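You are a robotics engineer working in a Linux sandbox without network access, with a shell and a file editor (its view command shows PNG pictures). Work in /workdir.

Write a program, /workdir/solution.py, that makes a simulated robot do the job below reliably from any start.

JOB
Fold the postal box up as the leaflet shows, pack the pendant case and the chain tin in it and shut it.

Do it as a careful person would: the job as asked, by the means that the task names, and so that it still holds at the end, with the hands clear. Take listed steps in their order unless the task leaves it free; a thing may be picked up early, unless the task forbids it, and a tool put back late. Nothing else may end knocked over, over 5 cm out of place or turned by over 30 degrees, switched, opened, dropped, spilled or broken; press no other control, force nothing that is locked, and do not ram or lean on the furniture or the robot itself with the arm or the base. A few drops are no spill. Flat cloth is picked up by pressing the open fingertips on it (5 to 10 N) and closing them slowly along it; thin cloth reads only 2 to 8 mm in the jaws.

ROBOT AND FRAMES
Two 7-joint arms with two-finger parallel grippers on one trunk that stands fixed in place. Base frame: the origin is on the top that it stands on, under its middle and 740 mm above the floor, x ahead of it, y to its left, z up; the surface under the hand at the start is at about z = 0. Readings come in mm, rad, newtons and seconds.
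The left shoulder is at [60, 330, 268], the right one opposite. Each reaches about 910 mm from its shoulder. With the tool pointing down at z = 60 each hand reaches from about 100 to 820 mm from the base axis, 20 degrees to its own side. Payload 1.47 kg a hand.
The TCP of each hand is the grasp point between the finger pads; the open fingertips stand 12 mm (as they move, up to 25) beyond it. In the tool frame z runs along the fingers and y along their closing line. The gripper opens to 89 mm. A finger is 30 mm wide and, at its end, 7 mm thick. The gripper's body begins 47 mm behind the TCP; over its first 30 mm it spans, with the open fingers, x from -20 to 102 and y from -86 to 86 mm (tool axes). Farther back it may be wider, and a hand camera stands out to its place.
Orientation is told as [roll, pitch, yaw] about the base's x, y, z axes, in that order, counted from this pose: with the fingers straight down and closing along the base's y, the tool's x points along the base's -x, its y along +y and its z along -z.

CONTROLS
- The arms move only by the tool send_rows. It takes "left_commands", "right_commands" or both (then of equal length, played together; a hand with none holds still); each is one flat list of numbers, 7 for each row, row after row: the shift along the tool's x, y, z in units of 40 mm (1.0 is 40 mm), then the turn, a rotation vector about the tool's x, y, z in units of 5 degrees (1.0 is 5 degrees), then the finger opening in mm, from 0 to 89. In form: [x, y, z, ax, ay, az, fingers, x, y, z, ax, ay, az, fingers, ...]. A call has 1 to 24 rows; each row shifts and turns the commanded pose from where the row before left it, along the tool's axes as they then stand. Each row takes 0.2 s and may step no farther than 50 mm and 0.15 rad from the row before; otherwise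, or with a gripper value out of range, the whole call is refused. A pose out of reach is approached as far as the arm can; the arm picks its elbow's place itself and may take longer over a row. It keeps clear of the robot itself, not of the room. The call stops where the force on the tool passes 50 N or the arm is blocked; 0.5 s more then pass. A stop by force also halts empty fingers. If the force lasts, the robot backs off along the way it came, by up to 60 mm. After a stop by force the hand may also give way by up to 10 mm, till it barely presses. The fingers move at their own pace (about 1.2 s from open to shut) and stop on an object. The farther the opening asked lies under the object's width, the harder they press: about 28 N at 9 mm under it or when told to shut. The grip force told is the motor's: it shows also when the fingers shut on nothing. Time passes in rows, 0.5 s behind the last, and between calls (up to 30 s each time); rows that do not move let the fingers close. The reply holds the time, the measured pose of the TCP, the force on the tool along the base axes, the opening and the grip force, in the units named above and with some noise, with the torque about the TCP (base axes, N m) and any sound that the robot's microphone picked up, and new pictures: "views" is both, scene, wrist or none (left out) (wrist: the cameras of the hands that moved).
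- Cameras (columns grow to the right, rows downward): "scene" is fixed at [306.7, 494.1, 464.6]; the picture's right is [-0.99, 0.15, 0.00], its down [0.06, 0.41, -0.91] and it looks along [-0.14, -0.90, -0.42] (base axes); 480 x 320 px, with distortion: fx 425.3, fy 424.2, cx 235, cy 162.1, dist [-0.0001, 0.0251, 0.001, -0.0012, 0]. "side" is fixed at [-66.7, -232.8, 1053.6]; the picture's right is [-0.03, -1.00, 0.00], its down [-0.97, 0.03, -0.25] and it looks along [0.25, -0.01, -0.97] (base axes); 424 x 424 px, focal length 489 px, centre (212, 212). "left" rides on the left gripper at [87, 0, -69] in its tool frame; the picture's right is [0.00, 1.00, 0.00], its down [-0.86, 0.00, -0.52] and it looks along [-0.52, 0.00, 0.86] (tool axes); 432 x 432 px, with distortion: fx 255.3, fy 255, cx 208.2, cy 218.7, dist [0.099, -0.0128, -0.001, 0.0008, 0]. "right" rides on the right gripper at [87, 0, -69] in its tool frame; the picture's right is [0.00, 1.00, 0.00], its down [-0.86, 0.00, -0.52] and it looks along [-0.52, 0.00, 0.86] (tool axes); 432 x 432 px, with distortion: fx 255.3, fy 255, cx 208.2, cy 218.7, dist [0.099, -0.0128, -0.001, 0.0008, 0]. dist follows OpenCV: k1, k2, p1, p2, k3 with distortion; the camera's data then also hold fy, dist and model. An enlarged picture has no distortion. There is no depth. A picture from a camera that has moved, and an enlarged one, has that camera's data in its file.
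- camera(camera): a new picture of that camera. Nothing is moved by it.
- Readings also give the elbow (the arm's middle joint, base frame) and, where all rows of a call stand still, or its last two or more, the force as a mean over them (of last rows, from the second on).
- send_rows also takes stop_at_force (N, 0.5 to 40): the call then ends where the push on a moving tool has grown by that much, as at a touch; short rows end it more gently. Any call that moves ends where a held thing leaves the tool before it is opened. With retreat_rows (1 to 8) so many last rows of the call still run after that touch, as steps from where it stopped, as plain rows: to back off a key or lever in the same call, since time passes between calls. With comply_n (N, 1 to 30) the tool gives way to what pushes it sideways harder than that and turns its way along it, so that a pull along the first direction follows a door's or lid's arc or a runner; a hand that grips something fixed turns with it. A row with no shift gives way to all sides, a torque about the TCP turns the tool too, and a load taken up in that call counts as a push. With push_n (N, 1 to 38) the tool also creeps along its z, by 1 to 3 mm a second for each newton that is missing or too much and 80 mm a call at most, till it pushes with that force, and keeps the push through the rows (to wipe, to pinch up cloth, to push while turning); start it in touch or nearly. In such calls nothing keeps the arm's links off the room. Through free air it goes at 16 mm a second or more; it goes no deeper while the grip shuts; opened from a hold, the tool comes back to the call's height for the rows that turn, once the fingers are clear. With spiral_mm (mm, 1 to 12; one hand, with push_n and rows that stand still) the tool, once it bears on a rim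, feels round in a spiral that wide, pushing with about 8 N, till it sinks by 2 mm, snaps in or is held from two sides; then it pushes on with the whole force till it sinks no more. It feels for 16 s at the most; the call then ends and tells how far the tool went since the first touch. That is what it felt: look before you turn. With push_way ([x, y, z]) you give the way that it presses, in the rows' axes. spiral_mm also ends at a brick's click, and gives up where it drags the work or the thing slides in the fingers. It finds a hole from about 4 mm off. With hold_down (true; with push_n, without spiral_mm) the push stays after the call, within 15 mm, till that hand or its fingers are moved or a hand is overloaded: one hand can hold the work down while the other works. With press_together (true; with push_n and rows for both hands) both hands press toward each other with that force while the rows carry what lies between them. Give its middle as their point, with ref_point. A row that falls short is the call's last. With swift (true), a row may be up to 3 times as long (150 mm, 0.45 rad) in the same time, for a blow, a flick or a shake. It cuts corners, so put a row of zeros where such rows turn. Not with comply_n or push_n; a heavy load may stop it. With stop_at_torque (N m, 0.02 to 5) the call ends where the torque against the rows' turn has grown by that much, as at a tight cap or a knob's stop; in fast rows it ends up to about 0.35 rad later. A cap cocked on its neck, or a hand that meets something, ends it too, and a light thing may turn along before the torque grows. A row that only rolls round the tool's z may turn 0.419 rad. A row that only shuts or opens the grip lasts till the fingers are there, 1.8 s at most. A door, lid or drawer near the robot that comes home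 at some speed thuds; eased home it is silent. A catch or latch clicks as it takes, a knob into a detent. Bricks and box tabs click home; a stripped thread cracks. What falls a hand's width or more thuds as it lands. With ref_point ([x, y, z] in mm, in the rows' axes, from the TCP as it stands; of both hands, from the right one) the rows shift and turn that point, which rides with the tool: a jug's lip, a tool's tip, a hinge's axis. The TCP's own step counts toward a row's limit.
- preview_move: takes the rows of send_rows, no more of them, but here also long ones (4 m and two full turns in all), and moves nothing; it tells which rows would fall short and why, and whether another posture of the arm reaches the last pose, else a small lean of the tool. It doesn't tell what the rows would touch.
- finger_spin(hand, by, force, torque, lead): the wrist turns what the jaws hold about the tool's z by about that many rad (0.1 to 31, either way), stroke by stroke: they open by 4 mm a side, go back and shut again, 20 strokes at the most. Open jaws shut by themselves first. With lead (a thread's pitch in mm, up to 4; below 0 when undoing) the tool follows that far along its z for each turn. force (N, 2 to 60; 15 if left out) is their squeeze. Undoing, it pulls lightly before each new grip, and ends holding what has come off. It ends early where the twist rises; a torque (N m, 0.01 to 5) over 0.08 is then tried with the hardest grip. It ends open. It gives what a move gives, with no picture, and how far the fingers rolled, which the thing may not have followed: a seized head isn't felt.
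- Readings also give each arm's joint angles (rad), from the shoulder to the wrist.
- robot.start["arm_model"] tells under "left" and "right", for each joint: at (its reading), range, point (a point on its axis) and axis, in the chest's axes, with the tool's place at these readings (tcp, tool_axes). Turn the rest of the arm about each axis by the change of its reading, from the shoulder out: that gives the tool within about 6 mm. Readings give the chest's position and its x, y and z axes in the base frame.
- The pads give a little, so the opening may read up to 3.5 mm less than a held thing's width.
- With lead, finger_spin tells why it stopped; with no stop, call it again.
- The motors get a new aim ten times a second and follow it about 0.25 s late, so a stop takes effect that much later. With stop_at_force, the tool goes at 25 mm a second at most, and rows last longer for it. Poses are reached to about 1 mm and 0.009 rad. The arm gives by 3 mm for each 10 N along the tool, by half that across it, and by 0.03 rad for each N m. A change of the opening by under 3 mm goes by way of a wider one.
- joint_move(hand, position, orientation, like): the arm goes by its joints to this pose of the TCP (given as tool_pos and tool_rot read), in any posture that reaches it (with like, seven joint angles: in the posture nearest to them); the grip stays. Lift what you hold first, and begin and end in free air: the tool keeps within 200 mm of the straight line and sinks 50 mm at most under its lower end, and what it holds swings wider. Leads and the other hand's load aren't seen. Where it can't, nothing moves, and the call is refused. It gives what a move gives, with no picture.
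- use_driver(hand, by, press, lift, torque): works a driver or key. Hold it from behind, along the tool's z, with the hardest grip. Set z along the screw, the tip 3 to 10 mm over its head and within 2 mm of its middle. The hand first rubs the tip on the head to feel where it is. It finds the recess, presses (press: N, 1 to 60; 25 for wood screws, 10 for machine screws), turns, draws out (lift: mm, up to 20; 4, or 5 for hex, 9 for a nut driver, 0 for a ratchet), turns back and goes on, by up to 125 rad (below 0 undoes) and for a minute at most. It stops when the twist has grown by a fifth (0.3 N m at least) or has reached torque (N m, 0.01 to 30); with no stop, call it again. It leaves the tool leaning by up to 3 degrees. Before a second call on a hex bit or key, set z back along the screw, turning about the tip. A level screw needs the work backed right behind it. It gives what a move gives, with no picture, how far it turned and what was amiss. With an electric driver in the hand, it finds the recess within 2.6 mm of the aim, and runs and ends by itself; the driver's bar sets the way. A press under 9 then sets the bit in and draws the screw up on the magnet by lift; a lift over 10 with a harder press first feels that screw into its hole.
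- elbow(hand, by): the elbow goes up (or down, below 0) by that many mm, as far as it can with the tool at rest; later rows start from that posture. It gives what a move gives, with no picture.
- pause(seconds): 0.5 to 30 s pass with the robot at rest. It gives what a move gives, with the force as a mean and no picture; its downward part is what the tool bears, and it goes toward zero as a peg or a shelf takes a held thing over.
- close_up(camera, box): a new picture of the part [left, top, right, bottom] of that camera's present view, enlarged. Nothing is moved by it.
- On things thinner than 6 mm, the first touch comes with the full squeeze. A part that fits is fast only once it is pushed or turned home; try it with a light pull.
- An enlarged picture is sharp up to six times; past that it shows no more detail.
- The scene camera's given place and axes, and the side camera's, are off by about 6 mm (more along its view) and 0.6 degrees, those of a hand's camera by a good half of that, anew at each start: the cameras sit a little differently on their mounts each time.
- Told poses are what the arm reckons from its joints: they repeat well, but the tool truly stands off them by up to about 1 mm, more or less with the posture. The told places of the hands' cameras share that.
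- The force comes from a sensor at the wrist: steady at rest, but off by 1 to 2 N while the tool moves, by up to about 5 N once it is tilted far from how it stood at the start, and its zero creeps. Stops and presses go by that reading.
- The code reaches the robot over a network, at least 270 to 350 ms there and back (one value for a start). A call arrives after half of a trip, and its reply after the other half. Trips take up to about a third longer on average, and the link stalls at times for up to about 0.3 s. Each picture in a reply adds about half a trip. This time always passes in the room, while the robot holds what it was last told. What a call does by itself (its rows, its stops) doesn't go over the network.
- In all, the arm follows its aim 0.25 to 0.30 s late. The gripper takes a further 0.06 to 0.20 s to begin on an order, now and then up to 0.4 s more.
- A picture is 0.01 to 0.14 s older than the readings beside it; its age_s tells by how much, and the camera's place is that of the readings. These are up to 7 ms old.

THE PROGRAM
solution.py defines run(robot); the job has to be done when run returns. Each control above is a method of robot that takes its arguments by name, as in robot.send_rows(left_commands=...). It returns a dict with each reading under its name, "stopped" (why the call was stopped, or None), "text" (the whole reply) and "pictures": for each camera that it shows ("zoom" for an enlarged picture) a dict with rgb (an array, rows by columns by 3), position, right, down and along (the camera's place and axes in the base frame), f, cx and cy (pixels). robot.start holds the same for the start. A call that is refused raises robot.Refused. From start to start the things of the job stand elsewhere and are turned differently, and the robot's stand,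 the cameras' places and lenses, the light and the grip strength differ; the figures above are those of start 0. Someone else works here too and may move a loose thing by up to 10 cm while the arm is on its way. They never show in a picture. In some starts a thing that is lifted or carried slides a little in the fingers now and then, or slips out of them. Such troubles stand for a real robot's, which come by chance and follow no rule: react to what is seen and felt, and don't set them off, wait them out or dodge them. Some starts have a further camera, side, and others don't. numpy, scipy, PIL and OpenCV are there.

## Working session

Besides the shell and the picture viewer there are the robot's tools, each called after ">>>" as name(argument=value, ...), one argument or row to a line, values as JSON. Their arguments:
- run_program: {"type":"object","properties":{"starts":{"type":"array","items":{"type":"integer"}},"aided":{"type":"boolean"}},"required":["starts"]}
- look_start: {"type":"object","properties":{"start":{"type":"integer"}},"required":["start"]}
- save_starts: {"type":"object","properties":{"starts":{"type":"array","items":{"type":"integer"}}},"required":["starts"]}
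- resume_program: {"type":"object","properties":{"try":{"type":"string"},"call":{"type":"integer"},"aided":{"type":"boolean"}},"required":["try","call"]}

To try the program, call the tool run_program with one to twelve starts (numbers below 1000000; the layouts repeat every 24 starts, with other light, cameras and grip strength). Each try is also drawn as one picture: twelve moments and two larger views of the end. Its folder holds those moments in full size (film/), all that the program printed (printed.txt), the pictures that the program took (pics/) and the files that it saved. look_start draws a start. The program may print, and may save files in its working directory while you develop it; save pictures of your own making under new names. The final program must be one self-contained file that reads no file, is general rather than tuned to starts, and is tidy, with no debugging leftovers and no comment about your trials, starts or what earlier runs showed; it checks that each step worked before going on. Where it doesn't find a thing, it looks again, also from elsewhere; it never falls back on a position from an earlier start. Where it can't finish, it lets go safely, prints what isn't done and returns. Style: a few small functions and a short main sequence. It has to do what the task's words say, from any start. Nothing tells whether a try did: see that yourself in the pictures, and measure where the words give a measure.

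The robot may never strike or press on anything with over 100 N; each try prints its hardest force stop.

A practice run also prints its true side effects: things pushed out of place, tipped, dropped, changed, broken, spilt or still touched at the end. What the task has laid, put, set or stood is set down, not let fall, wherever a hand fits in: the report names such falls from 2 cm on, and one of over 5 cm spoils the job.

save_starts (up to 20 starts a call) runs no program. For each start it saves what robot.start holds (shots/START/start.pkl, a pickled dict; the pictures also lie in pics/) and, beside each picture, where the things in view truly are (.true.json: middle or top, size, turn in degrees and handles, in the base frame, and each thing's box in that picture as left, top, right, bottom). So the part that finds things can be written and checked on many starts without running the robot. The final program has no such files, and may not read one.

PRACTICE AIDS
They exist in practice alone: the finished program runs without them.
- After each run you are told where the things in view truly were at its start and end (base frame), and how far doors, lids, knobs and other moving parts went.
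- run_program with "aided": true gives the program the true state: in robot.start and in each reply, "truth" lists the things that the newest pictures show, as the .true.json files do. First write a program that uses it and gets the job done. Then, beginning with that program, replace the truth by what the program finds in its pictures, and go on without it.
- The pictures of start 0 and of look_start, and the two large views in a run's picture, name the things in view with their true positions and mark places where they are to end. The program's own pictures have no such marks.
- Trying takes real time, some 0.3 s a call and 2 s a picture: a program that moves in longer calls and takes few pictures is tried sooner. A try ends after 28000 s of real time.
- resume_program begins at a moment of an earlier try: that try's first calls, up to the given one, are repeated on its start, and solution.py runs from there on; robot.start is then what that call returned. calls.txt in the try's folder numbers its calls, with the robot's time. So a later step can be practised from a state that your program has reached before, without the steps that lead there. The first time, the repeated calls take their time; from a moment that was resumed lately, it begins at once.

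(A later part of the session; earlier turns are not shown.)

>>> run_program(
  starts=[2,4,5,8,13,15,16,18,22,23],
  aided=true,
)

```text
start 2: the program ran to its end; ended at 1200 s after 602 calls; force stops 0; side effects: none; picture: runs/038_start2/film.png
truly, at the start (base frame, mm): postal box middle [138.0, 157.0, 2.0], turned 114.0 degrees; pendant case middle [105.0, 505.0, 19.0], turned 99.0 degrees; postal box inside top [136.0, 156.0, 3.0], turned 114.0 degrees; chain tin middle [197.0, 519.0, 18.0], turned 99.0 degrees; postal box left front ear middle [273.0, 95.0, 2.0], turned to -0.0 degrees (shut 90.0, open 0.0); order board middle [151.0, 512.0, 5.0], turned 99.0 degrees; postal box inner wall middle [279.0, 220.0, 2.0], turned to -0.0 degrees (shut 90.0, open 0.0); postal box left side middle [184.0, 54.0, 2.0], turned to -0.0 degrees (shut 90.0, open 0.0); postal box wall top middle [253.0, 209.0, 2.0], turned to -0.0 degrees (shut 90.0, open 0.0); postal box front wall middle [227.0, 197.0, 2.0], turned to -0.0 degrees (shut 90.0, open 0.0)
truly, at the end (base frame, mm): postal box middle [222.0, 376.0, 2.0], turned -160.0 degrees; pendant case middle [189.0, 361.0, 13.0], turned -70.0 degrees; postal box inside top [223.0, 375.0, 3.0], turned -160.0 degrees; chain tin middle [255.0, 383.0, 12.0], turned -31.0 degrees; postal box lid middle [225.0, 369.0, 49.0], turned to 95.1 degrees (shut 90.0, open 0.0); postal box left lid wing middle [301.0, 399.0, 30.0], turned to 90.6 degrees (shut 90.0, open 0.0); postal box left side middle [303.0, 405.0, 27.0], turned to 91.5 degrees (shut 90.0, open 0.0); postal box wall top middle [199.0, 441.0, 52.0], turned to 91.5 degrees (shut 90.0, open 0.0); postal box left front ear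 middle [253.0, 459.0, 26.0], turned to 89.6 degrees (shut 90.0, open 0.0); postal box left back ear middle [299.0, 331.0, 26.0], turned to 89.5 degrees (shut 90.0, open 0.0); postal box inner wall middle [201.0, 437.0, 27.0], turned to 87.8 degrees (shut 90.0, open 0.0); postal box lid flap middle [202.0, 433.0, 25.0], turned to 84.4 degrees (shut 90.0, open 0.0); postal box front wall middle [198.0, 444.0, 27.0], turned to 89.5 degrees (shut 90.0, open 0.0); postal box back wall middle [247.0, 308.0, 27.0], turned to 87.7 degrees (shut 90.0, open 0.0); postal box right front ear middle [146.0, 421.0, 27.0], turned to 89.6 degrees (shut 90.0, open 0.0); postal box right back ear middle [191.0, 292.0, 27.0], turned to 89.5 degrees (shut 90.0, open 0.0)
truly, parts that move: postal box left front ear turns from 90 (shut) to 0 (open) degrees: -0 at the start, -62.2 to 167.4 on the way, 89.6 at the end; postal box inner wall turns from 90 (shut) to 0 (open) degrees: -0 at the start, -1.2 to 109 on the way, 87.8 at the end; postal box left side turns from 90 (shut) to 0 (open) degrees: -0 at the start, -0 to 155.8 on the way, 91.5 at the end; postal box wall top turns from 90 (shut) to 0 (open) degrees: -0 at the start, -1.2 to 98 on the way, 91.5 at the end; postal box front wall turns from 90 (shut) to 0 (open) degrees: -0 at the start, -0.1 to 90.5 on the way, 89.5 at the end; postal box right front ear turns from 90 (shut) to 0 (open) degrees: -0 at the start, -48.3 to 167 on the way, 89.6 at the end; postal box right side turns from 90 (shut) to 0 (open) degrees: -0 at the start, -0 to 151.7 on the way, 89.8 at the end; postal box back wall turns from 90 (shut) to 0 (open) degrees: -0 at the start, -0.6 to 90.5 on the way, 87.7 at the end
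anew: a move was refused: it found no way there; nothing moved
anew: a move was refused: it found no way there; nothing moved
anew: the fingers do not hold what they should
anew: the fingers do not hold what they should
giving up, dev limit; not done: lid's edge

start 4: the program ran to its end; ended at 959 s after 483 calls; force stops 0; side effects: none; picture: runs/038_start4/film.png
truly, at the start (base frame, mm): postal box middle [172.0, 146.0, 2.0], turned -87.0 degrees; pendant case middle [214.0, -80.0, 19.0], turned 68.0 degrees; postal box inside top [174.0, 146.0, 3.0], turned -87.0 degrees; chain tin middle [301.0, -115.0, 18.0], turned 68.0 degrees; postal box leaflet middle [595.0, 167.0, 133.0], turned -90.0 degrees; postal box right lid wing middle [369.0, 55.0, 2.0], turned to 0.0 degrees (shut 90.0, open 0.0); postal box left lid wing middle [359.0, 257.0, 2.0], turned to 0.0 degrees (shut 90.0, open 0.0); postal box lid middle [361.0, 156.0, 2.0], turned to 0.0 degrees (shut 90.0, open 0.0); postal box lid flap middle [448.0, 161.0, 2.0], turned to 0.0 degrees (shut 90.0, open 0.0); postal box left back ear middle [263.0, 263.0, 2.0], turned to 0.0 degrees (shut 90.0, open 0.0); postal box back wall middle [269.0, 151.0, 2.0], turned to -0.0 degrees (shut 90.0, open 0.0); order board middle [258.0, -97.0, 5.0], turned 68.0 degrees; postal box right back ear middle [274.0, 40.0, 2.0], turned to 0.0 degrees (shut 90.0, open 0.0); postal box left side middle [166.0, 258.0, 2.0], turned to -0.0 degrees (shut 90.0, open 0.0); postal box right side middle [178.0, 34.0, 2.0], turned to -0.0 degrees (shut 90.0, open 0.0); postal box left front ear middle [69.0, 253.0, 2.0], turned to -0.0 degrees (shut 90.0, open 0.0)
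truly, at the end (base frame, mm): postal box middle [333.0, 200.0, 2.0], turned 8.0 degrees; pendant case middle [372.0, 206.0, 13.0], turned -171.0 degrees; postal box inside top [333.0, 202.0, 3.0], turned 8.0 degrees; chain tin middle [296.0, 198.0, 12.0], turned 76.0 degrees; postal box wall top middle [343.0, 132.0, 52.0], turned to 92.2 degrees (shut 90.0, open 0.0); postal box lid middle [332.0, 207.0, 52.0], turned to 92.7 degrees (shut 90.0, open 0.0); postal box lid flap middle [342.0, 140.0, 31.0], turned to 86.7 degrees (shut 90.0, open 0.0); postal box inner wall middle [343.0, 136.0, 27.0], turned to 87.2 degrees (shut 90.0, open 0.0); postal box front wall middle [344.0, 129.0, 27.0], turned to 89.5 degrees (shut 90.0, open 0.0); postal box right front ear middle [400.0, 141.0, 27.0], turned to 89.6 degrees (shut 90.0, open 0.0); postal box left front ear middle [286.0, 124.0, 27.0], turned to 89.6 degrees (shut 90.0, open 0.0); postal box left lid wing middle [253.0, 193.0, 33.0], turned to 95.7 degrees (shut 90.0, open 0.0); postal box right lid wing middle [414.0, 216.0, 33.0], turned to 90.2 degrees (shut 90.0, open 0.0); postal box right side middle [419.0, 213.0, 27.0], turned to 89.8 degrees (shut 90.0, open 0.0); postal box left side middle [248.0, 188.0, 27.0], turned to 89.5 degrees (shut 90.0, open 0.0); postal box back wall middle [323.0, 272.0, 27.0], turned to 87.5 degrees (shut 90.0, open 0.0)
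truly, parts that move: postal box right lid wing turns from 90 (shut) to 0 (open) degrees: 0 at the start, 0 to 169.1 on the way, 90.2 at the end; postal box left lid wing turns from 90 (shut) to 0 (open) degrees: 0 at the start, 0 to 169.7 on the way, 95.7 at the end; postal box lid turns from 90 (shut) to 0 (open) degrees: 0 at the start, -7.1 to 92.7 on the way, 92.7 at the end; postal box lid flap turns from 90 (shut) to 0 (open) degrees: 0 at the start, 0 to 101 on the way, 86.7 at the end; postal box left back ear turns from 90 (shut) to 0 (open) degrees: 0 at the start, -58 to 162.8 on the way, 89.4 at the end; postal box back wall turns from 90 (shut) to 0 (open) degrees: -0 at the start, -0.8 to 90.5 on the way, 87.5 at the end; postal box right back ear turns from 90 (shut) to 0 (open) degrees: 0 at the start, -56.6 to 164.6 on the way, 89.4 at the end; postal box left side turns from 90 (shut) to 0 (open) degrees: -0 at the start, -0 to 154.5 on the way, 89.5 at the end

start 5: the program ran to its end; ended at 933 s after 499 calls; force stops 0; side effects: none; picture: runs/038_start5/film.png
truly, at the start (base frame, mm): postal box middle [176.0, 151.0, 2.0], turned -62.0 degrees; pendant case middle [227.0, -252.0, 19.0], turned 158.0 degrees; postal box inside top [178.0, 152.0, 3.0], turned -62.0 degrees; chain tin middle [262.0, -164.0, 18.0], turned 158.0 degrees; postal box leaflet middle [570.0, 59.0, 133.0], turned -89.0 degrees; order board middle [245.0, -208.0, 5.0], turned 158.0 degrees; postal box right lid wing middle [394.0, 153.0, 2.0], turned to 0.0 degrees (shut 90.0, open 0.0); postal box right back ear middle [315.0, 98.0, 2.0], turned to 0.0 degrees (shut 90.0, open 0.0); postal box lid middle [343.0, 241.0, 2.0], turned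 to 0.0 degrees (shut 90.0, open 0.0); postal box back wall middle [262.0, 197.0, 2.0], turned to -0.0 degrees (shut 90.0, open 0.0); postal box lid flap middle [420.0, 283.0, 2.0], turned to 0.0 degrees (shut 90.0, open 0.0); postal box right side middle [229.0, 52.0, 2.0], turned to -0.0 degrees (shut 90.0, open 0.0); postal box left lid wing middle [297.0, 332.0, 2.0], turned to 0.0 degrees (shut 90.0, open 0.0); postal box left back ear middle [208.0, 296.0, 2.0], turned to 0.0 degrees (shut 90.0, open 0.0); postal box right front ear middle [144.0, 6.0, 2.0], turned to -0.0 degrees (shut 90.0, open 0.0); postal box left side middle [123.0, 250.0, 2.0], turned to -0.0 degrees (shut 90.0, open 0.0)
truly, at the end (base frame, mm): postal box middle [325.0, 99.0, 2.0], turned 6.0 degrees; pendant case middle [363.0, 104.0, 13.0], turned -82.0 degrees; postal box inside top [325.0, 100.0, 3.0], turned 6.0 degrees; chain tin middle [287.0, 96.0, 12.0], turned 161.0 degrees; postal box wall top middle [332.0, 30.0, 52.0], turned to 91.4 degrees (shut 90.0, open 0.0); postal box lid middle [324.0, 106.0, 52.0], turned to 92.7 degrees (shut 90.0, open 0.0); postal box lid flap middle [331.0, 39.0, 31.0], turned to 86.9 degrees (shut 90.0, open 0.0); postal box inner wall middle [332.0, 34.0, 27.0], turned to 87.8 degrees (shut 90.0, open 0.0); postal box front wall middle [333.0, 27.0, 27.0], turned to 89.4 degrees (shut 90.0, open 0.0); postal box left front ear middle [275.0, 24.0, 27.0], turned to 89.6 degrees (shut 90.0, open 0.0); postal box right front ear middle [389.0, 37.0, 27.0], turned to 89.6 degrees (shut 90.0, open 0.0); postal box left lid wing middle [245.0, 94.0, 33.0], turned to 95.1 degrees (shut 90.0, open 0.0); postal box right lid wing middle [406.0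, 112.0, 33.0], turned to 90.5 degrees (shut 90.0, open 0.0); postal box left side middle [239.0, 89.0, 27.0], turned to 89.5 degrees (shut 90.0, open 0.0); postal box right side middle [411.0, 108.0, 27.0], turned to 89.9 degrees (shut 90.0, open 0.0); postal box back wall middle [317.0, 171.0, 27.0], turned to 87.5 degrees (shut 90.0, open 0.0)
truly, parts that move: postal box right lid wing turns from 90 (shut) to 0 (open) degrees: 0 at the start, 0 to 169.2 on the way, 90.5 at the end; postal box right back ear turns from 90 (shut) to 0 (open) degrees: 0 at the start, -61 to 168.2 on the way, 89.5 at the end; postal box lid turns from 90 (shut) to 0 (open) degrees: 0 at the start, -11.2 to 92.7 on the way, 92.7 at the end; postal box back wall turns from 90 (shut) to 0 (open) degrees: -0 at the start, -0.8 to 90.5 on the way, 87.5 at the end; postal box lid flap turns from 90 (shut) to 0 (open) degrees: 0 at the start, 0 to 102.4 on the way, 86.9 at the end; postal box right side turns from 90 (shut) to 0 (open) degrees: -0 at the start, -0 to 155.5 on the way, 89.9 at the end; postal box left lid wing turns from 90 (shut) to 0 (open) degrees: 0 at the start, 0 to 169.4 on the way, 95.1 at the end; postal box left back ear turns from 90 (shut) to 0 (open) degrees: 0 at the start, -62.3 to 162.3 on the way, 89.4 at the end
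anew: stopped in row 5 (left hand): the held thing left the tool; the commanded pose is now the measured one

start 8: the program ran to its end; ended at 903 s after 470 calls; force stops 0; side effects: none; picture: runs/038_start8/film.png
truly, at the start (base frame, mm): postal box middle [193.0, 130.0, 2.0], turned -55.0 degrees; pendant case middle [284.0, -104.0, 19.0], turned -64.0 degrees; postal box inside top [194.0, 131.0, 3.0], turned -55.0 degrees; chain tin middle [200.0, -145.0, 18.0], turned -64.0 degrees; postal box leaflet middle [580.0, 154.0, 133.0], turned -85.0 degrees; postal box lid flap middle [420.0, 288.0, 2.0], turned to 0.0 degrees (shut 90.0, open 0.0); postal box right lid wing middle [408.0, 157.0, 2.0], turned to 0.0 degrees (shut 90.0, open 0.0); postal box lid middle [348.0, 238.0, 2.0], turned to 0.0 degrees (shut 90.0, open 0.0); order board middle [242.0, -124.0, 5.0], turned -64.0 degrees; postal box left lid wing middle [293.0, 323.0, 2.0], turned to 0.0 degrees (shut 90.0, open 0.0); postal box back wall middle [273.0, 186.0, 2.0], turned to -0.0 degrees (shut 90.0, open 0.0); postal box right back ear middle [336.0, 94.0, 2.0], turned to 0.0 degrees (shut 90.0, open 0.0); postal box right side middle [256.0, 38.0, 2.0], turned to -0.0 degrees (shut 90.0, open 0.0); postal box right front ear middle [176.0, -17.0, 2.0], turned to -0.0 degrees (shut 90.0, open 0.0); postal box left back ear middle [208.0, 278.0, 2.0], turned to 0.0 degrees (shut 90.0, open 0.0)
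truly, at the end (base frame, mm): postal box middle [315.0, 106.0, 2.0], turned 2.0 degrees; pendant case middle [354.0, 109.0, 13.0], turned 93.0 degrees; postal box inside top [315.0, 108.0, 3.0], turned 2.0 degrees; chain tin middle [278.0, 109.0, 12.0], turned 118.0 degrees; postal box wall top middle [317.0, 37.0, 53.0], turned to 89.8 degrees (shut 90.0, open 0.0); postal box lid middle [315.0, 113.0, 52.0], turned to 92.6 degrees (shut 90.0, open 0.0); postal box lid flap middle [317.0, 46.0, 31.0], turned to 86.8 degrees (shut 90.0, open 0.0); postal box inner wall middle [317.0, 41.0, 27.0], turned to 89.7 degrees (shut 90.0, open 0.0); postal box front wall middle [318.0, 34.0, 27.0], turned to 89.5 degrees (shut 90.0, open 0.0); postal box right front ear middle [375.0, 40.0, 27.0], turned to 89.6 degrees (shut 90.0, open 0.0); postal box left front ear middle [260.0, 35.0, 27.0], turned to 89.6 degrees (shut 90.0, open 0.0); postal box right lid wing middle [397.0, 113.0, 33.0], turned to 89.9 degrees (shut 90.0, open 0.0); postal box left lid wing middle [235.0, 107.0, 33.0], turned to 95.1 degrees (shut 90.0, open 0.0); postal box right side middle [401.0, 109.0, 27.0], turned to 89.9 degrees (shut 90.0, open 0.0); postal box left side middle [229.0, 103.0, 27.0], turned to 90.0 degrees (shut 90.0, open 0.0); postal box back wall middle [312.0, 178.0, 27.0], turned to 87.5 degrees (shut 90.0, open 0.0)
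truly, parts that move: postal box lid flap turns from 90 (shut) to 0 (open) degrees: 0 at the start, 0 to 103 on the way, 86.8 at the end; postal box right lid wing turns from 90 (shut) to 0 (open) degrees: 0 at the start, 0 to 170.2 on the way, 89.9 at the end; postal box lid turns from 90 (shut) to 0 (open) degrees: 0 at the start, -12.2 to 92.6 on the way, 92.6 at the end; postal box left lid wing turns from 90 (shut) to 0 (open) degrees: 0 at the start, 0 to 169.5 on the way, 95.1 at the end; postal box back wall turns from 90 (shut) to 0 (open) degrees: -0 at the start, -0.4 to 90.5 on the way, 87.5 at the end; postal box right back ear turns from 90 (shut) to 0 (open) degrees: 0 at the start, -55 to 167.4 on the way, 89.4 at the end; postal box right side turns from 90 (shut) to 0 (open) degrees: -0 at the start, -0 to 153.7 on the way, 89.9 at the end; postal box right front ear turns from 90 (shut) to 0 (open) degrees: -0 at the start, -55 to 166.5 on the way, 89.6 at the end

start 13: the program ran to its end; ended at 1005 s after 534 calls; force stops 0; side effects: none; picture: runs/038_start13/film.png
truly, at the start (base frame, mm): postal box middle [145.0, 136.0, 2.0], turned 75.0 degrees; pendant case middle [206.0, 528.0, 19.0], turned -36.0 degrees; postal box inside top [143.0, 136.0, 3.0], turned 75.0 degrees; chain tin middle [151.0, 452.0, 18.0], turned -36.0 degrees; postal box inner wall middle [294.0, 96.0, 2.0], turned to -0.0 degrees (shut 90.0, open 0.0); postal box wall top middle [267.0, 103.0, 2.0], turned to -0.0 degrees (shut 90.0, open 0.0); postal box front wall middle [239.0, 111.0, 2.0], turned to -0.0 degrees (shut 90.0, open 0.0); postal box right front ear middle [268.0, 219.0, 2.0], turned to -0.0 degrees (shut 90.0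, open 0.0); postal box left front ear middle [210.0, 2.0, 2.0], turned to -0.0 degrees (shut 90.0, open 0.0); postal box right side middle [174.0, 244.0, 2.0], turned to -0.0 degrees (shut 90.0, open 0.0); postal box left side middle [116.0, 27.0, 2.0], turned to -0.0 degrees (shut 90.0, open 0.0); order board middle [179.0, 490.0, 5.0], turned -36.0 degrees
truly, at the end (base frame, mm): postal box middle [207.0, 48.0, 2.0], turned -108.0 degrees; pendant case middle [196.0, 9.0, 13.0], turned 75.0 degrees; postal box inside top [209.0, 47.0, 3.0], turned -108.0 degrees; chain tin middle [219.0, 83.0, 12.0], turned -83.0 degrees; postal box wall top middle [142.0, 68.0, 53.0], turned to 89.5 degrees (shut 90.0, open 0.0); postal box lid middle [214.0, 45.0, 52.0], turned to 92.5 degrees (shut 90.0, open 0.0); postal box lid flap middle [150.0, 66.0, 31.0], turned to 85.8 degrees (shut 90.0, open 0.0); postal box inner wall middle [145.0, 67.0, 27.0], turned to 91.0 degrees (shut 90.0, open 0.0); postal box front wall middle [139.0, 69.0, 27.0], turned to 89.5 degrees (shut 90.0, open 0.0); postal box left front ear middle [160.0, 123.0, 27.0], turned to 89.6 degrees (shut 90.0, open 0.0); postal box right front ear middle [125.0, 14.0, 27.0], turned to 89.6 degrees (shut 90.0, open 0.0); postal box left lid wing middle [235.0, 123.0, 33.0], turned to 96.0 degrees (shut 90.0, open 0.0); postal box right lid wing middle [187.0, -32.0, 33.0], turned to 90.3 degrees (shut 90.0, open 0.0); postal box left side middle [234.0, 130.0, 27.0], turned to 89.3 degrees (shut 90.0, open 0.0); postal box right side middle [181.0, -35.0, 27.0], turned to 89.8 degrees (shut 90.0, open 0.0); postal box back wall middle [277.0, 26.0, 27.0], turned to 87.5 degrees (shut 90.0, open 0.0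)
truly, parts that move: postal box inner wall turns from 90 (shut) to 0 (open) degrees: -0 at the start, -2 to 109.4 on the way, 91 at the end; postal box wall top turns from 90 (shut) to 0 (open) degrees: -0 at the start, -1.9 to 98 on the way, 89.5 at the end; postal box front wall turns from 90 (shut) to 0 (open) degrees: -0 at the start, -0 to 90.5 on the way, 89.5 at the end; postal box right front ear turns from 90 (shut) to 0 (open) degrees: -0 at the start, -57 to 166.1 on the way, 89.6 at the end; postal box left front ear turns from 90 (shut) to 0 (open) degrees: -0 at the start, -51.5 to 166.7 on the way, 89.6 at the end; postal box right side turns from 90 (shut) to 0 (open) degrees: -0 at the start, -0 to 154.2 on the way, 89.8 at the end; postal box left side turns from 90 (shut) to 0 (open) degrees: -0 at the start, -0.2 to 152.6 on the way, 89.3 at the end; postal box right back ear turns from 90 (shut) to 0 (open) degrees: 0 at the start, -57 to 164.7 on the way, 89.4 at the end
anew: the chain tin has been moved

start 15: the program ran to its end; ended at 933 s after 475 calls; force stops 0; side effects: none; picture: runs/038_start15/film.png
truly, at the start (base frame, mm): postal box middle [150.0, 135.0, 2.0], turned -94.0 degrees; pendant case middle [224.0, -185.0, 19.0], turned -123.0 degrees; postal box inside top [151.0, 135.0, 3.0], turned -94.0 degrees; chain tin middle [146.0, -133.0, 18.0], turned -123.0 degrees; postal box leaflet middle [603.0, 85.0, 133.0], turned -89.0 degrees; postal box lid flap middle [426.0, 118.0, 2.0], turned to 0.0 degrees (shut 90.0, open 0.0); postal box lid middle [339.0, 123.0, 2.0], turned to 0.0 degrees (shut 90.0, open 0.0); postal box right lid wing middle [335.0, 22.0, 2.0], turned to 0.0 degrees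 (shut 90.0, open 0.0); postal box left lid wing middle [348.0, 224.0, 2.0], turned to 0.0 degrees (shut 90.0, open 0.0); postal box back wall middle [247.0, 129.0, 2.0], turned to -0.0 degrees (shut 90.0, open 0.0); postal box right back ear middle [239.0, 17.0, 2.0], turned to 0.0 degrees (shut 90.0, open 0.0); postal box left back ear middle [253.0, 241.0, 2.0], turned to 0.0 degrees (shut 90.0, open 0.0); order board middle [185.0, -159.0, 5.0], turned -123.0 degrees; postal box right side middle [143.0, 23.0, 2.0], turned to -0.0 degrees (shut 90.0, open 0.0); postal box left side middle [157.0, 247.0, 2.0], turned to -0.0 degrees (shut 90.0, open 0.0)
truly, at the end (base frame, mm): postal box middle [343.0, 170.0, 2.0], turned 7.0 degrees; pendant case middle [378.0, 176.0, 13.0], turned 4.0 degrees; postal box inside top [343.0, 171.0, 3.0], turned 7.0 degrees; chain tin middle [304.0, 168.0, 12.0], turned -56.0 degrees; postal box wall top middle [352.0, 102.0, 52.0], turned to 93.1 degrees (shut 90.0, open 0.0); postal box lid middle [342.0, 177.0, 52.0], turned to 92.7 degrees (shut 90.0, open 0.0); postal box lid flap middle [351.0, 110.0, 31.0], turned to 86.9 degrees (shut 90.0, open 0.0); postal box front wall middle [352.0, 98.0, 27.0], turned to 89.5 degrees (shut 90.0, open 0.0); postal box inner wall middle [352.0, 105.0, 27.0], turned to 86.2 degrees (shut 90.0, open 0.0); postal box left front ear middle [295.0, 94.0, 27.0], turned to 89.6 degrees (shut 90.0, open 0.0); postal box left lid wing middle [263.0, 163.0, 33.0], turned to 96.0 degrees (shut 90.0, open 0.0); postal box right lid wing middle [424.0, 184.0, 33.0], turned to 90.1 degrees (shut 90.0, open 0.0); postal box left side middle [257.0, 159.0, 27.0], turned to 89.9 degrees (shut 90.0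, open 0.0); postal box right side middle [429.0, 181.0, 27.0], turned to 89.9 degrees (shut 90.0, open 0.0); postal box back wall middle [334.0, 242.0, 27.0], turned to 87.5 degrees (shut 90.0, open 0.0); postal box left back ear middle [277.0, 230.0, 27.0], turned to 89.5 degrees (shut 90.0, open 0.0)
truly, parts that move: postal box lid flap turns from 90 (shut) to 0 (open) degrees: 0 at the start, 0 to 102.8 on the way, 86.9 at the end; postal box lid turns from 90 (shut) to 0 (open) degrees: 0 at the start, -11.2 to 92.7 on the way, 92.7 at the end; postal box right lid wing turns from 90 (shut) to 0 (open) degrees: 0 at the start, 0 to 168 on the way, 90.1 at the end; postal box left lid wing turns from 90 (shut) to 0 (open) degrees: 0 at the start, 0 to 170.2 on the way, 96 at the end; postal box back wall turns from 90 (shut) to 0 (open) degrees: -0 at the start, -0.6 to 90.5 on the way, 87.5 at the end; postal box right back ear turns from 90 (shut) to 0 (open) degrees: 0 at the start, -54.6 to 166.6 on the way, 89.5 at the end; postal box left back ear turns from 90 (shut) to 0 (open) degrees: 0 at the start, -54.6 to 165.7 on the way, 89.5 at the end; postal box right side turns from 90 (shut) to 0 (open) degrees: -0 at the start, -0 to 153.5 on the way, 89.9 at the end

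start 16: the program ran to its end; ended at 1071 s after 570 calls; force stops 0; side effects: none; picture: runs/038_start16/film.png
truly, at the start (base frame, mm): postal box middle [139.0, 140.0, 2.0], turned -78.0 degrees; pendant case middle [236.0, -207.0, 19.0], turned 150.0 degrees; postal box inside top [141.0, 140.0, 3.0], turned -78.0 degrees; chain tin middle [282.0, -125.0, 18.0], turned 150.0 degrees; order board middle [259.0, -166.0, 5.0], turned 150.0 degrees; postal box lid middle [324.0, 179.0, 2.0], turned to 0.0 degrees (shut 90.0, open 0.0); postal box lid flap middle [410.0, 197.0, 2.0], turned to 0.0 degrees (shut 90.0, open 0.0); postal box right lid wing middle [348.0, 81.0, 2.0], turned to 0.0 degrees (shut 90.0, open 0.0); postal box leaflet middle [603.0, 127.0, 133.0], turned -93.0 degrees; postal box back wall middle [234.0, 160.0, 2.0], turned to -0.0 degrees (shut 90.0, open 0.0); postal box left lid wing middle [306.0, 279.0, 2.0], turned to 0.0 degrees (shut 90.0, open 0.0); postal box right back ear middle [257.0, 51.0, 2.0], turned to 0.0 degrees (shut 90.0, open 0.0); postal box left back ear middle [211.0, 270.0, 2.0], turned to 0.0 degrees (shut 90.0, open 0.0); postal box right side middle [162.0, 30.0, 2.0], turned to -0.0 degrees (shut 90.0, open 0.0); postal box left side middle [116.0, 250.0, 2.0], turned to -0.0 degrees (shut 90.0, open 0.0)
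truly, at the end (base frame, mm): postal box middle [342.0, 73.0, 2.0], turned 1.0 degrees; pendant case middle [378.0, 76.0, 13.0], turned -87.0 degrees; postal box inside top [342.0, 74.0, 3.0], turned 1.0 degrees; chain tin middle [305.0, 75.0, 12.0], turned 151.0 degrees; postal box lid middle [342.0, 80.0, 52.0], turned to 92.7 degrees (shut 90.0, open 0.0); postal box wall top middle [343.0, 4.0, 52.0], turned to 91.4 degrees (shut 90.0, open 0.0); postal box lid flap middle [343.0, 12.0, 31.0], turned to 86.7 degrees (shut 90.0, open 0.0); postal box left lid wing middle [262.0, 76.0, 33.0], turned to 95.9 degrees (shut 90.0, open 0.0); postal box inner wall middle [343.0, 8.0, 27.0], turned to 88.1 degrees (shut 90.0, open 0.0); postal box right lid wing middle [424.0, 78.0, 33.0], turned to 90.5 degrees (shut 90.0, open 0.0); postal box back wall middle [341.0, 145.0, 27.0], turned to 87.5 degrees (shut 90.0, open 0.0); postal box front wall middle [343.0, 1.0, 27.0], turned to 89.5 degrees (shut 90.0, open 0.0); postal box left side middle [256.0, 72.0, 27.0], turned to 89.9 degrees (shut 90.0, open 0.0); postal box left back ear middle [283.0, 140.0, 27.0], turned to 89.5 degrees (shut 90.0, open 0.0); postal box right side middle [429.0, 74.0, 27.0], turned to 89.9 degrees (shut 90.0, open 0.0); postal box left front ear middle [286.0, 4.0, 27.0], turned to 89.6 degrees (shut 90.0, open 0.0)
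truly, parts that move: postal box lid turns from 90 (shut) to 0 (open) degrees: 0 at the start, -12.1 to 92.7 on the way, 92.7 at the end; postal box lid flap turns from 90 (shut) to 0 (open) degrees: 0 at the start, 0 to 102.6 on the way, 86.7 at the end; postal box right lid wing turns from 90 (shut) to 0 (open) degrees: 0 at the start, 0 to 170.4 on the way, 90.5 at the end; postal box back wall turns from 90 (shut) to 0 (open) degrees: -0 at the start, -0.6 to 90.5 on the way, 87.5 at the end; postal box left lid wing turns from 90 (shut) to 0 (open) degrees: 0 at the start, 0 to 170.3 on the way, 95.9 at the end; postal box right back ear turns from 90 (shut) to 0 (open) degrees: 0 at the start, -61.5 to 166.5 on the way, 89.5 at the end; postal box left back ear turns from 90 (shut) to 0 (open) degrees: 0 at the start, -57.4 to 167.1 on the way, 89.5 at the end; postal box right side turns from 90 (shut) to 0 (open) degrees: -0 at the start, -0 to 155.6 on the way, 89.9 at the end
anew: a move was refused: it found no way there; nothing moved

start 18: the program ran to its end; ended at 1081 s after 544 calls; force stops 0; side effects: none; picture: runs/038_start18/film.png
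truly, at the start (base frame, mm): postal box middle [146.0, 158.0, 2.0], turned -64.0 degrees; pendant case middle [228.0, -221.0, 19.0], turned -169.0 degrees; postal box inside top [148.0, 159.0, 3.0], turned -64.0 degrees; chain tin middle [210.0, -128.0, 18.0], turned -169.0 degrees; postal box lid flap middle [394.0, 281.0, 2.0], turned to 0.0 degrees (shut 90.0, open 0.0); postal box lid middle [316.0, 242.0, 2.0], turned to 0.0 degrees (shut 90.0, open 0.0); postal box right lid wing middle [364.0, 153.0, 2.0], turned to 0.0 degrees (shut 90.0, open 0.0); postal box leaflet middle [600.0, 138.0, 133.0], turned -93.0 degrees; postal box left lid wing middle [274.0, 334.0, 2.0], turned to 0.0 degrees (shut 90.0, open 0.0); postal box back wall middle [233.0, 201.0, 2.0], turned to -0.0 degrees (shut 90.0, open 0.0); postal box right back ear middle [283.0, 101.0, 2.0], turned to 0.0 degrees (shut 90.0, open 0.0); order board middle [219.0, -174.0, 5.0], turned -169.0 degrees; postal box left back ear middle [183.0, 301.0, 2.0], turned to 0.0 degrees (shut 90.0, open 0.0); postal box right side middle [196.0, 57.0, 2.0], turned to -0.0 degrees (shut 90.0, open 0.0); postal box left side middle [96.0, 258.0, 2.0], turned to -0.0 degrees (shut 90.0, open 0.0)
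truly, at the end (base frame, mm): postal box middle [336.0, 113.0, 2.0], turned 2.0 degrees; pendant case middle [377.0, 118.0, 13.0], turned 92.0 degrees; postal box inside top [336.0, 115.0, 3.0], turned 2.0 degrees; chain tin middle [300.0, 115.0, 12.0], turned -170.0 degrees; postal box lid middle [336.0, 120.0, 52.0], turned to 92.7 degrees (shut 90.0, open 0.0); postal box wall top middle [339.0, 45.0, 52.0], turned to 91.3 degrees (shut 90.0, open 0.0); postal box lid flap middle [339.0, 53.0, 31.0], turned to 86.9 degrees (shut 90.0, open 0.0); postal box left lid wing middle [256.0, 114.0, 33.0], turned to 96.2 degrees (shut 90.0, open 0.0); postal box inner wall middle [339.0, 48.0, 27.0], turned to 88.0 degrees (shut 90.0, open 0.0); postal box right lid wing middle [418.0, 120.0, 33.0], turned to 89.9 degrees (shut 90.0, open 0.0); postal box front wall middle [339.0, 41.0, 27.0], turned to 89.4 degrees (shut 90.0, open 0.0); postal box back wall middle [334.0, 186.0, 27.0], turned to 87.5 degrees (shut 90.0, open 0.0); postal box right side middle [423.0, 116.0, 27.0], turned to 90.1 degrees (shut 90.0, open 0.0); postal box left side middle [250.0, 110.0, 27.0], turned to 90.1 degrees (shut 90.0, open 0.0); postal box right front ear middle [396.0, 47.0, 27.0], turned to 89.6 degrees (shut 90.0, open 0.0); postal box left front ear middle [282.0, 43.0, 27.0], turned to 89.6 degrees (shut 90.0, open 0.0)
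truly, parts that move: postal box lid flap turns from 90 (shut) to 0 (open) degrees: 0 at the start, 0 to 102.9 on the way, 86.9 at the end; postal box lid turns from 90 (shut) to 0 (open) degrees: 0 at the start, -7.9 to 92.7 on the way, 92.7 at the end; postal box right lid wing turns from 90 (shut) to 0 (open) degrees: 0 at the start, 0 to 170.6 on the way, 89.9 at the end; postal box left lid wing turns from 90 (shut) to 0 (open) degrees: 0 at the start, 0 to 170.4 on the way, 96.2 at the end; postal box back wall turns from 90 (shut) to 0 (open) degrees: -0 at the start, -0.9 to 90.5 on the way, 87.5 at the end; postal box right back ear turns from 90 (shut) to 0 (open) degrees: 0 at the start, -64.7 to 166.8 on the way, 89.5 at the end; postal box left back ear turns from 90 (shut) to 0 (open) degrees: 0 at the start, -63 to 166.2 on the way, 89.5 at the end; postal box right side turns from 90 (shut) to 0 (open) degrees: -0 at the start, -0 to 156.6 on the way, 90.1 at the end
anew: stopped in row 5 (left hand): the held thing left the tool; the commanded pose is now the measured one

start 22: the program ran to its end; ended at 918 s after 470 calls; force stops 0; side effects: none; picture: runs/038_start22/film.png
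truly, at the start (base frame, mm): postal box middle [168.0, 151.0, 2.0], turned -90.0 degrees; pendant case middle [86.0, -155.0, 19.0], turned 75.0 degrees; postal box inside top [170.0, 151.0, 3.0], turned -90.0 degrees; chain tin middle [177.0, -180.0, 18.0], turned 75.0 degrees; postal box left lid wing middle [361.0, 251.0, 2.0], turned to 0.0 degrees (shut 90.0, open 0.0); postal box left back ear middle [266.0, 262.0, 2.0], turned to 0.0 degrees (shut 90.0, open 0.0); postal box lid middle [358.0, 150.0, 2.0], turned to 0.0 degrees (shut 90.0, open 0.0); postal box leaflet middle [574.0, 122.0, 133.0], turned -100.0 degrees; postal box lid flap middle [445.0, 150.0, 2.0], turned to 0.0 degrees (shut 90.0, open 0.0); postal box back wall middle [266.0, 150.0, 2.0], turned to -0.0 degrees (shut 90.0, open 0.0); postal box right lid wing middle [360.0, 49.0, 2.0], turned to 0.0 degrees (shut 90.0, open 0.0); postal box left side middle [169.0, 263.0, 2.0], turned to -0.0 degrees (shut 90.0, open 0.0); postal box right back ear middle [264.0, 38.0, 2.0], turned to 0.0 degrees (shut 90.0, open 0.0); postal box right side middle [168.0, 39.0, 2.0], turned to -0.0 degrees (shut 90.0, open 0.0); order board middle [131.0, -167.0, 5.0], turned 75.0 degrees; postal box left front ear middle [71.0, 263.0, 2.0], turned to -0.0 degrees (shut 90.0, open 0.0)
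truly, at the end (base frame, mm): postal box middle [320.0, 118.0, 2.0], turned 6.0 degrees; pendant case middle [361.0, 123.0, 13.0], turned -79.0 degrees; postal box inside top [320.0, 120.0, 3.0], turned 6.0 degrees; chain tin middle [282.0, 115.0, 12.0], turned 51.0 degrees; postal box wall top middle [327.0, 50.0, 53.0], turned to 90.2 degrees (shut 90.0, open 0.0); postal box lid middle [319.0, 125.0, 52.0], turned to 92.6 degrees (shut 90.0, open 0.0); postal box lid flap middle [326.0, 58.0, 31.0], turned to 86.1 degrees (shut 90.0, open 0.0); postal box inner wall middle [327.0, 54.0, 27.0], turned to 90.0 degrees (shut 90.0, open 0.0); postal box front wall middle [328.0, 47.0, 27.0], turned to 89.5 degrees (shut 90.0, open 0.0); postal box right front ear middle [384.0, 56.0, 27.0], turned to 89.6 degrees (shut 90.0, open 0.0); postal box left front ear middle [270.0, 44.0, 27.0], turned to 89.6 degrees (shut 90.0, open 0.0); postal box left lid wing middle [240.0, 114.0, 33.0], turned to 95.4 degrees (shut 90.0, open 0.0); postal box right lid wing middle [401.0, 131.0, 33.0], turned to 90.9 degrees (shut 90.0, open 0.0); postal box left side middle [234.0, 109.0, 27.0], turned to 89.9 degrees (shut 90.0, open 0.0); postal box right side middle [406.0, 128.0, 27.0], turned to 89.3 degrees (shut 90.0, open 0.0); postal box back wall middle [312.0, 191.0, 27.0], turned to 87.5 degrees (shut 90.0, open 0.0)
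truly, parts that move: postal box left lid wing turns from 90 (shut) to 0 (open) degrees: 0 at the start, 0 to 169.2 on the way, 95.4 at the end; postal box left back ear turns from 90 (shut) to 0 (open) degrees: 0 at the start, -60.6 to 166.6 on the way, 89.5 at the end; postal box lid turns from 90 (shut) to 0 (open) degrees: 0 at the start, -12.9 to 92.6 on the way, 92.6 at the end; postal box lid flap turns from 90 (shut) to 0 (open) degrees: 0 at the start, 0 to 102.1 on the way, 86.1 at the end; postal box back wall turns from 90 (shut) to 0 (open) degrees: -0 at the start, -0.3 to 90.5 on the way, 87.5 at the end; postal box right lid wing turns from 90 (shut) to 0 (open) degrees: 0 at the start, 0 to 168.7 on the way, 90.9 at the end; postal box left side turns from 90 (shut) to 0 (open) degrees: -0 at the start, -0 to 155.3 on the way, 89.9 at the end; postal box right back ear turns from 90 (shut) to 0 (open) degrees: 0 at the start, -57.5 to 162.9 on the way, 89.4 at the end
anew: a move was refused: it found no way there; nothing moved

start 23: the program ran to its end; ended at 993 s after 523 calls; force stops 0; side effects: none; picture: runs/038_start23/film.png
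truly, at the start (base frame, mm): postal box middle [166.0, 152.0, 2.0], turned -56.0 degrees; pendant case middle [208.0, -199.0, 19.0], turned 28.0 degrees; postal box inside top [167.0, 153.0, 3.0], turned -56.0 degrees; chain tin middle [253.0, -281.0, 18.0], turned 28.0 degrees; postal box leaflet middle [595.0, 187.0, 133.0], turned -95.0 degrees; postal box right lid wing middle [381.0, 178.0, 2.0], turned to 0.0 degrees (shut 90.0, open 0.0); postal box lid flap middle [394.0, 309.0, 2.0], turned to 0.0 degrees (shut 90.0, open 0.0); postal box lid middle [322.0, 260.0, 2.0], turned to 0.0 degrees (shut 90.0, open 0.0); postal box right back ear middle [309.0, 115.0, 2.0], turned to 0.0 degrees (shut 90.0, open 0.0); postal box back wall middle [246.0, 208.0, 2.0], turned to -0.0 degrees (shut 90.0, open 0.0); postal box left lid wing middle [267.0, 345.0, 2.0], turned to 0.0 degrees (shut 90.0, open 0.0); order board middle [231.0, -240.0, 5.0], turned 28.0 degrees; postal box right side middle [229.0, 60.0, 2.0], turned to -0.0 degrees (shut 90.0, open 0.0); postal box left back ear middle [182.0, 300.0, 2.0], turned to 0.0 degrees (shut 90.0, open 0.0); postal box right front ear middle [149.0, 5.0, 2.0], turned to -0.0 degrees (shut 90.0, open 0.0); postal box left side middle [102.0, 245.0, 2.0], turned to -0.0 degrees (shut 90.0, open 0.0)
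truly, at the end (base frame, mm): postal box middle [354.0, -15.0, 2.0], turned -174.0 degrees; pendant case middle [318.0, -19.0, 13.0], turned -172.0 degrees; postal box inside top [354.0, -17.0, 3.0], turned -174.0 degrees; chain tin middle [392.0, -14.0, 12.0], turned 171.0 degrees; postal box wall top middle [347.0, 53.0, 52.0], turned to 93.5 degrees (shut 90.0, open 0.0); postal box lid middle [355.0, -22.0, 52.0], turned to 92.6 degrees (shut 90.0, open 0.0); postal box lid flap middle [348.0, 45.0, 31.0], turned to 87.1 degrees (shut 90.0, open 0.0); postal box front wall middle [347.0, 56.0, 27.0], turned to 89.5 degrees (shut 90.0, open 0.0); postal box inner wall middle [348.0, 49.0, 27.0], turned to 85.7 degrees (shut 90.0, open 0.0); postal box right front ear middle [290.0, 47.0, 27.0], turned to 89.6 degrees (shut 90.0, open 0.0); postal box left front ear middle [404.0, 59.0, 27.0], turned to 89.6 degrees (shut 90.0, open 0.0); postal box right lid wing middle [274.0, -27.0, 33.0], turned to 94.0 degrees (shut 90.0, open 0.0); postal box left lid wing middle [436.0, -11.0, 33.0], turned to 90.1 degrees (shut 90.0, open 0.0); postal box right side middle [268.0, -24.0, 27.0], turned to 89.7 degrees (shut 90.0, open 0.0); postal box left side middle [440.0, -7.0, 27.0], turned to 90.0 degrees (shut 90.0, open 0.0); postal box back wall middle [361.0, -87.0, 27.0], turned to 87.5 degrees (shut 90.0, open 0.0)
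truly, parts that move: postal box right lid wing turns from 90 (shut) to 0 (open) degrees: 0 at the start, 0 to 167.4 on the way, 94 at the end; postal box lid flap turns from 90 (shut) to 0 (open) degrees: 0 at the start, 0 to 102.9 on the way, 87.1 at the end; postal box lid turns from 90 (shut) to 0 (open) degrees: 0 at the start, -11.6 to 92.6 on the way, 92.6 at the end; postal box right back ear turns from 90 (shut) to 0 (open) degrees: 0 at the start, -59.3 to 164 on the way, 89.4 at the end; postal box back wall turns from 90 (shut) to 0 (open) degrees: -0 at the start, -0.2 to 90.5 on the way, 87.5 at the end; postal box left lid wing turns from 90 (shut) to 0 (open) degrees: 0 at the start, 0 to 168.9 on the way, 90.1 at the end; postal box right side turns from 90 (shut) to 0 (open) degrees: -0 at the start, -0 to 154.9 on the way, 89.7 at the end; postal box left back ear turns from 90 (shut) to 0 (open) degrees: 0 at the start, -58.3 to 165.4 on the way, 89.5 at the end
anew: stopped (left hand): the held thing left the tool; the commanded pose is now the measured one
anew: the chain tin has been moved
```

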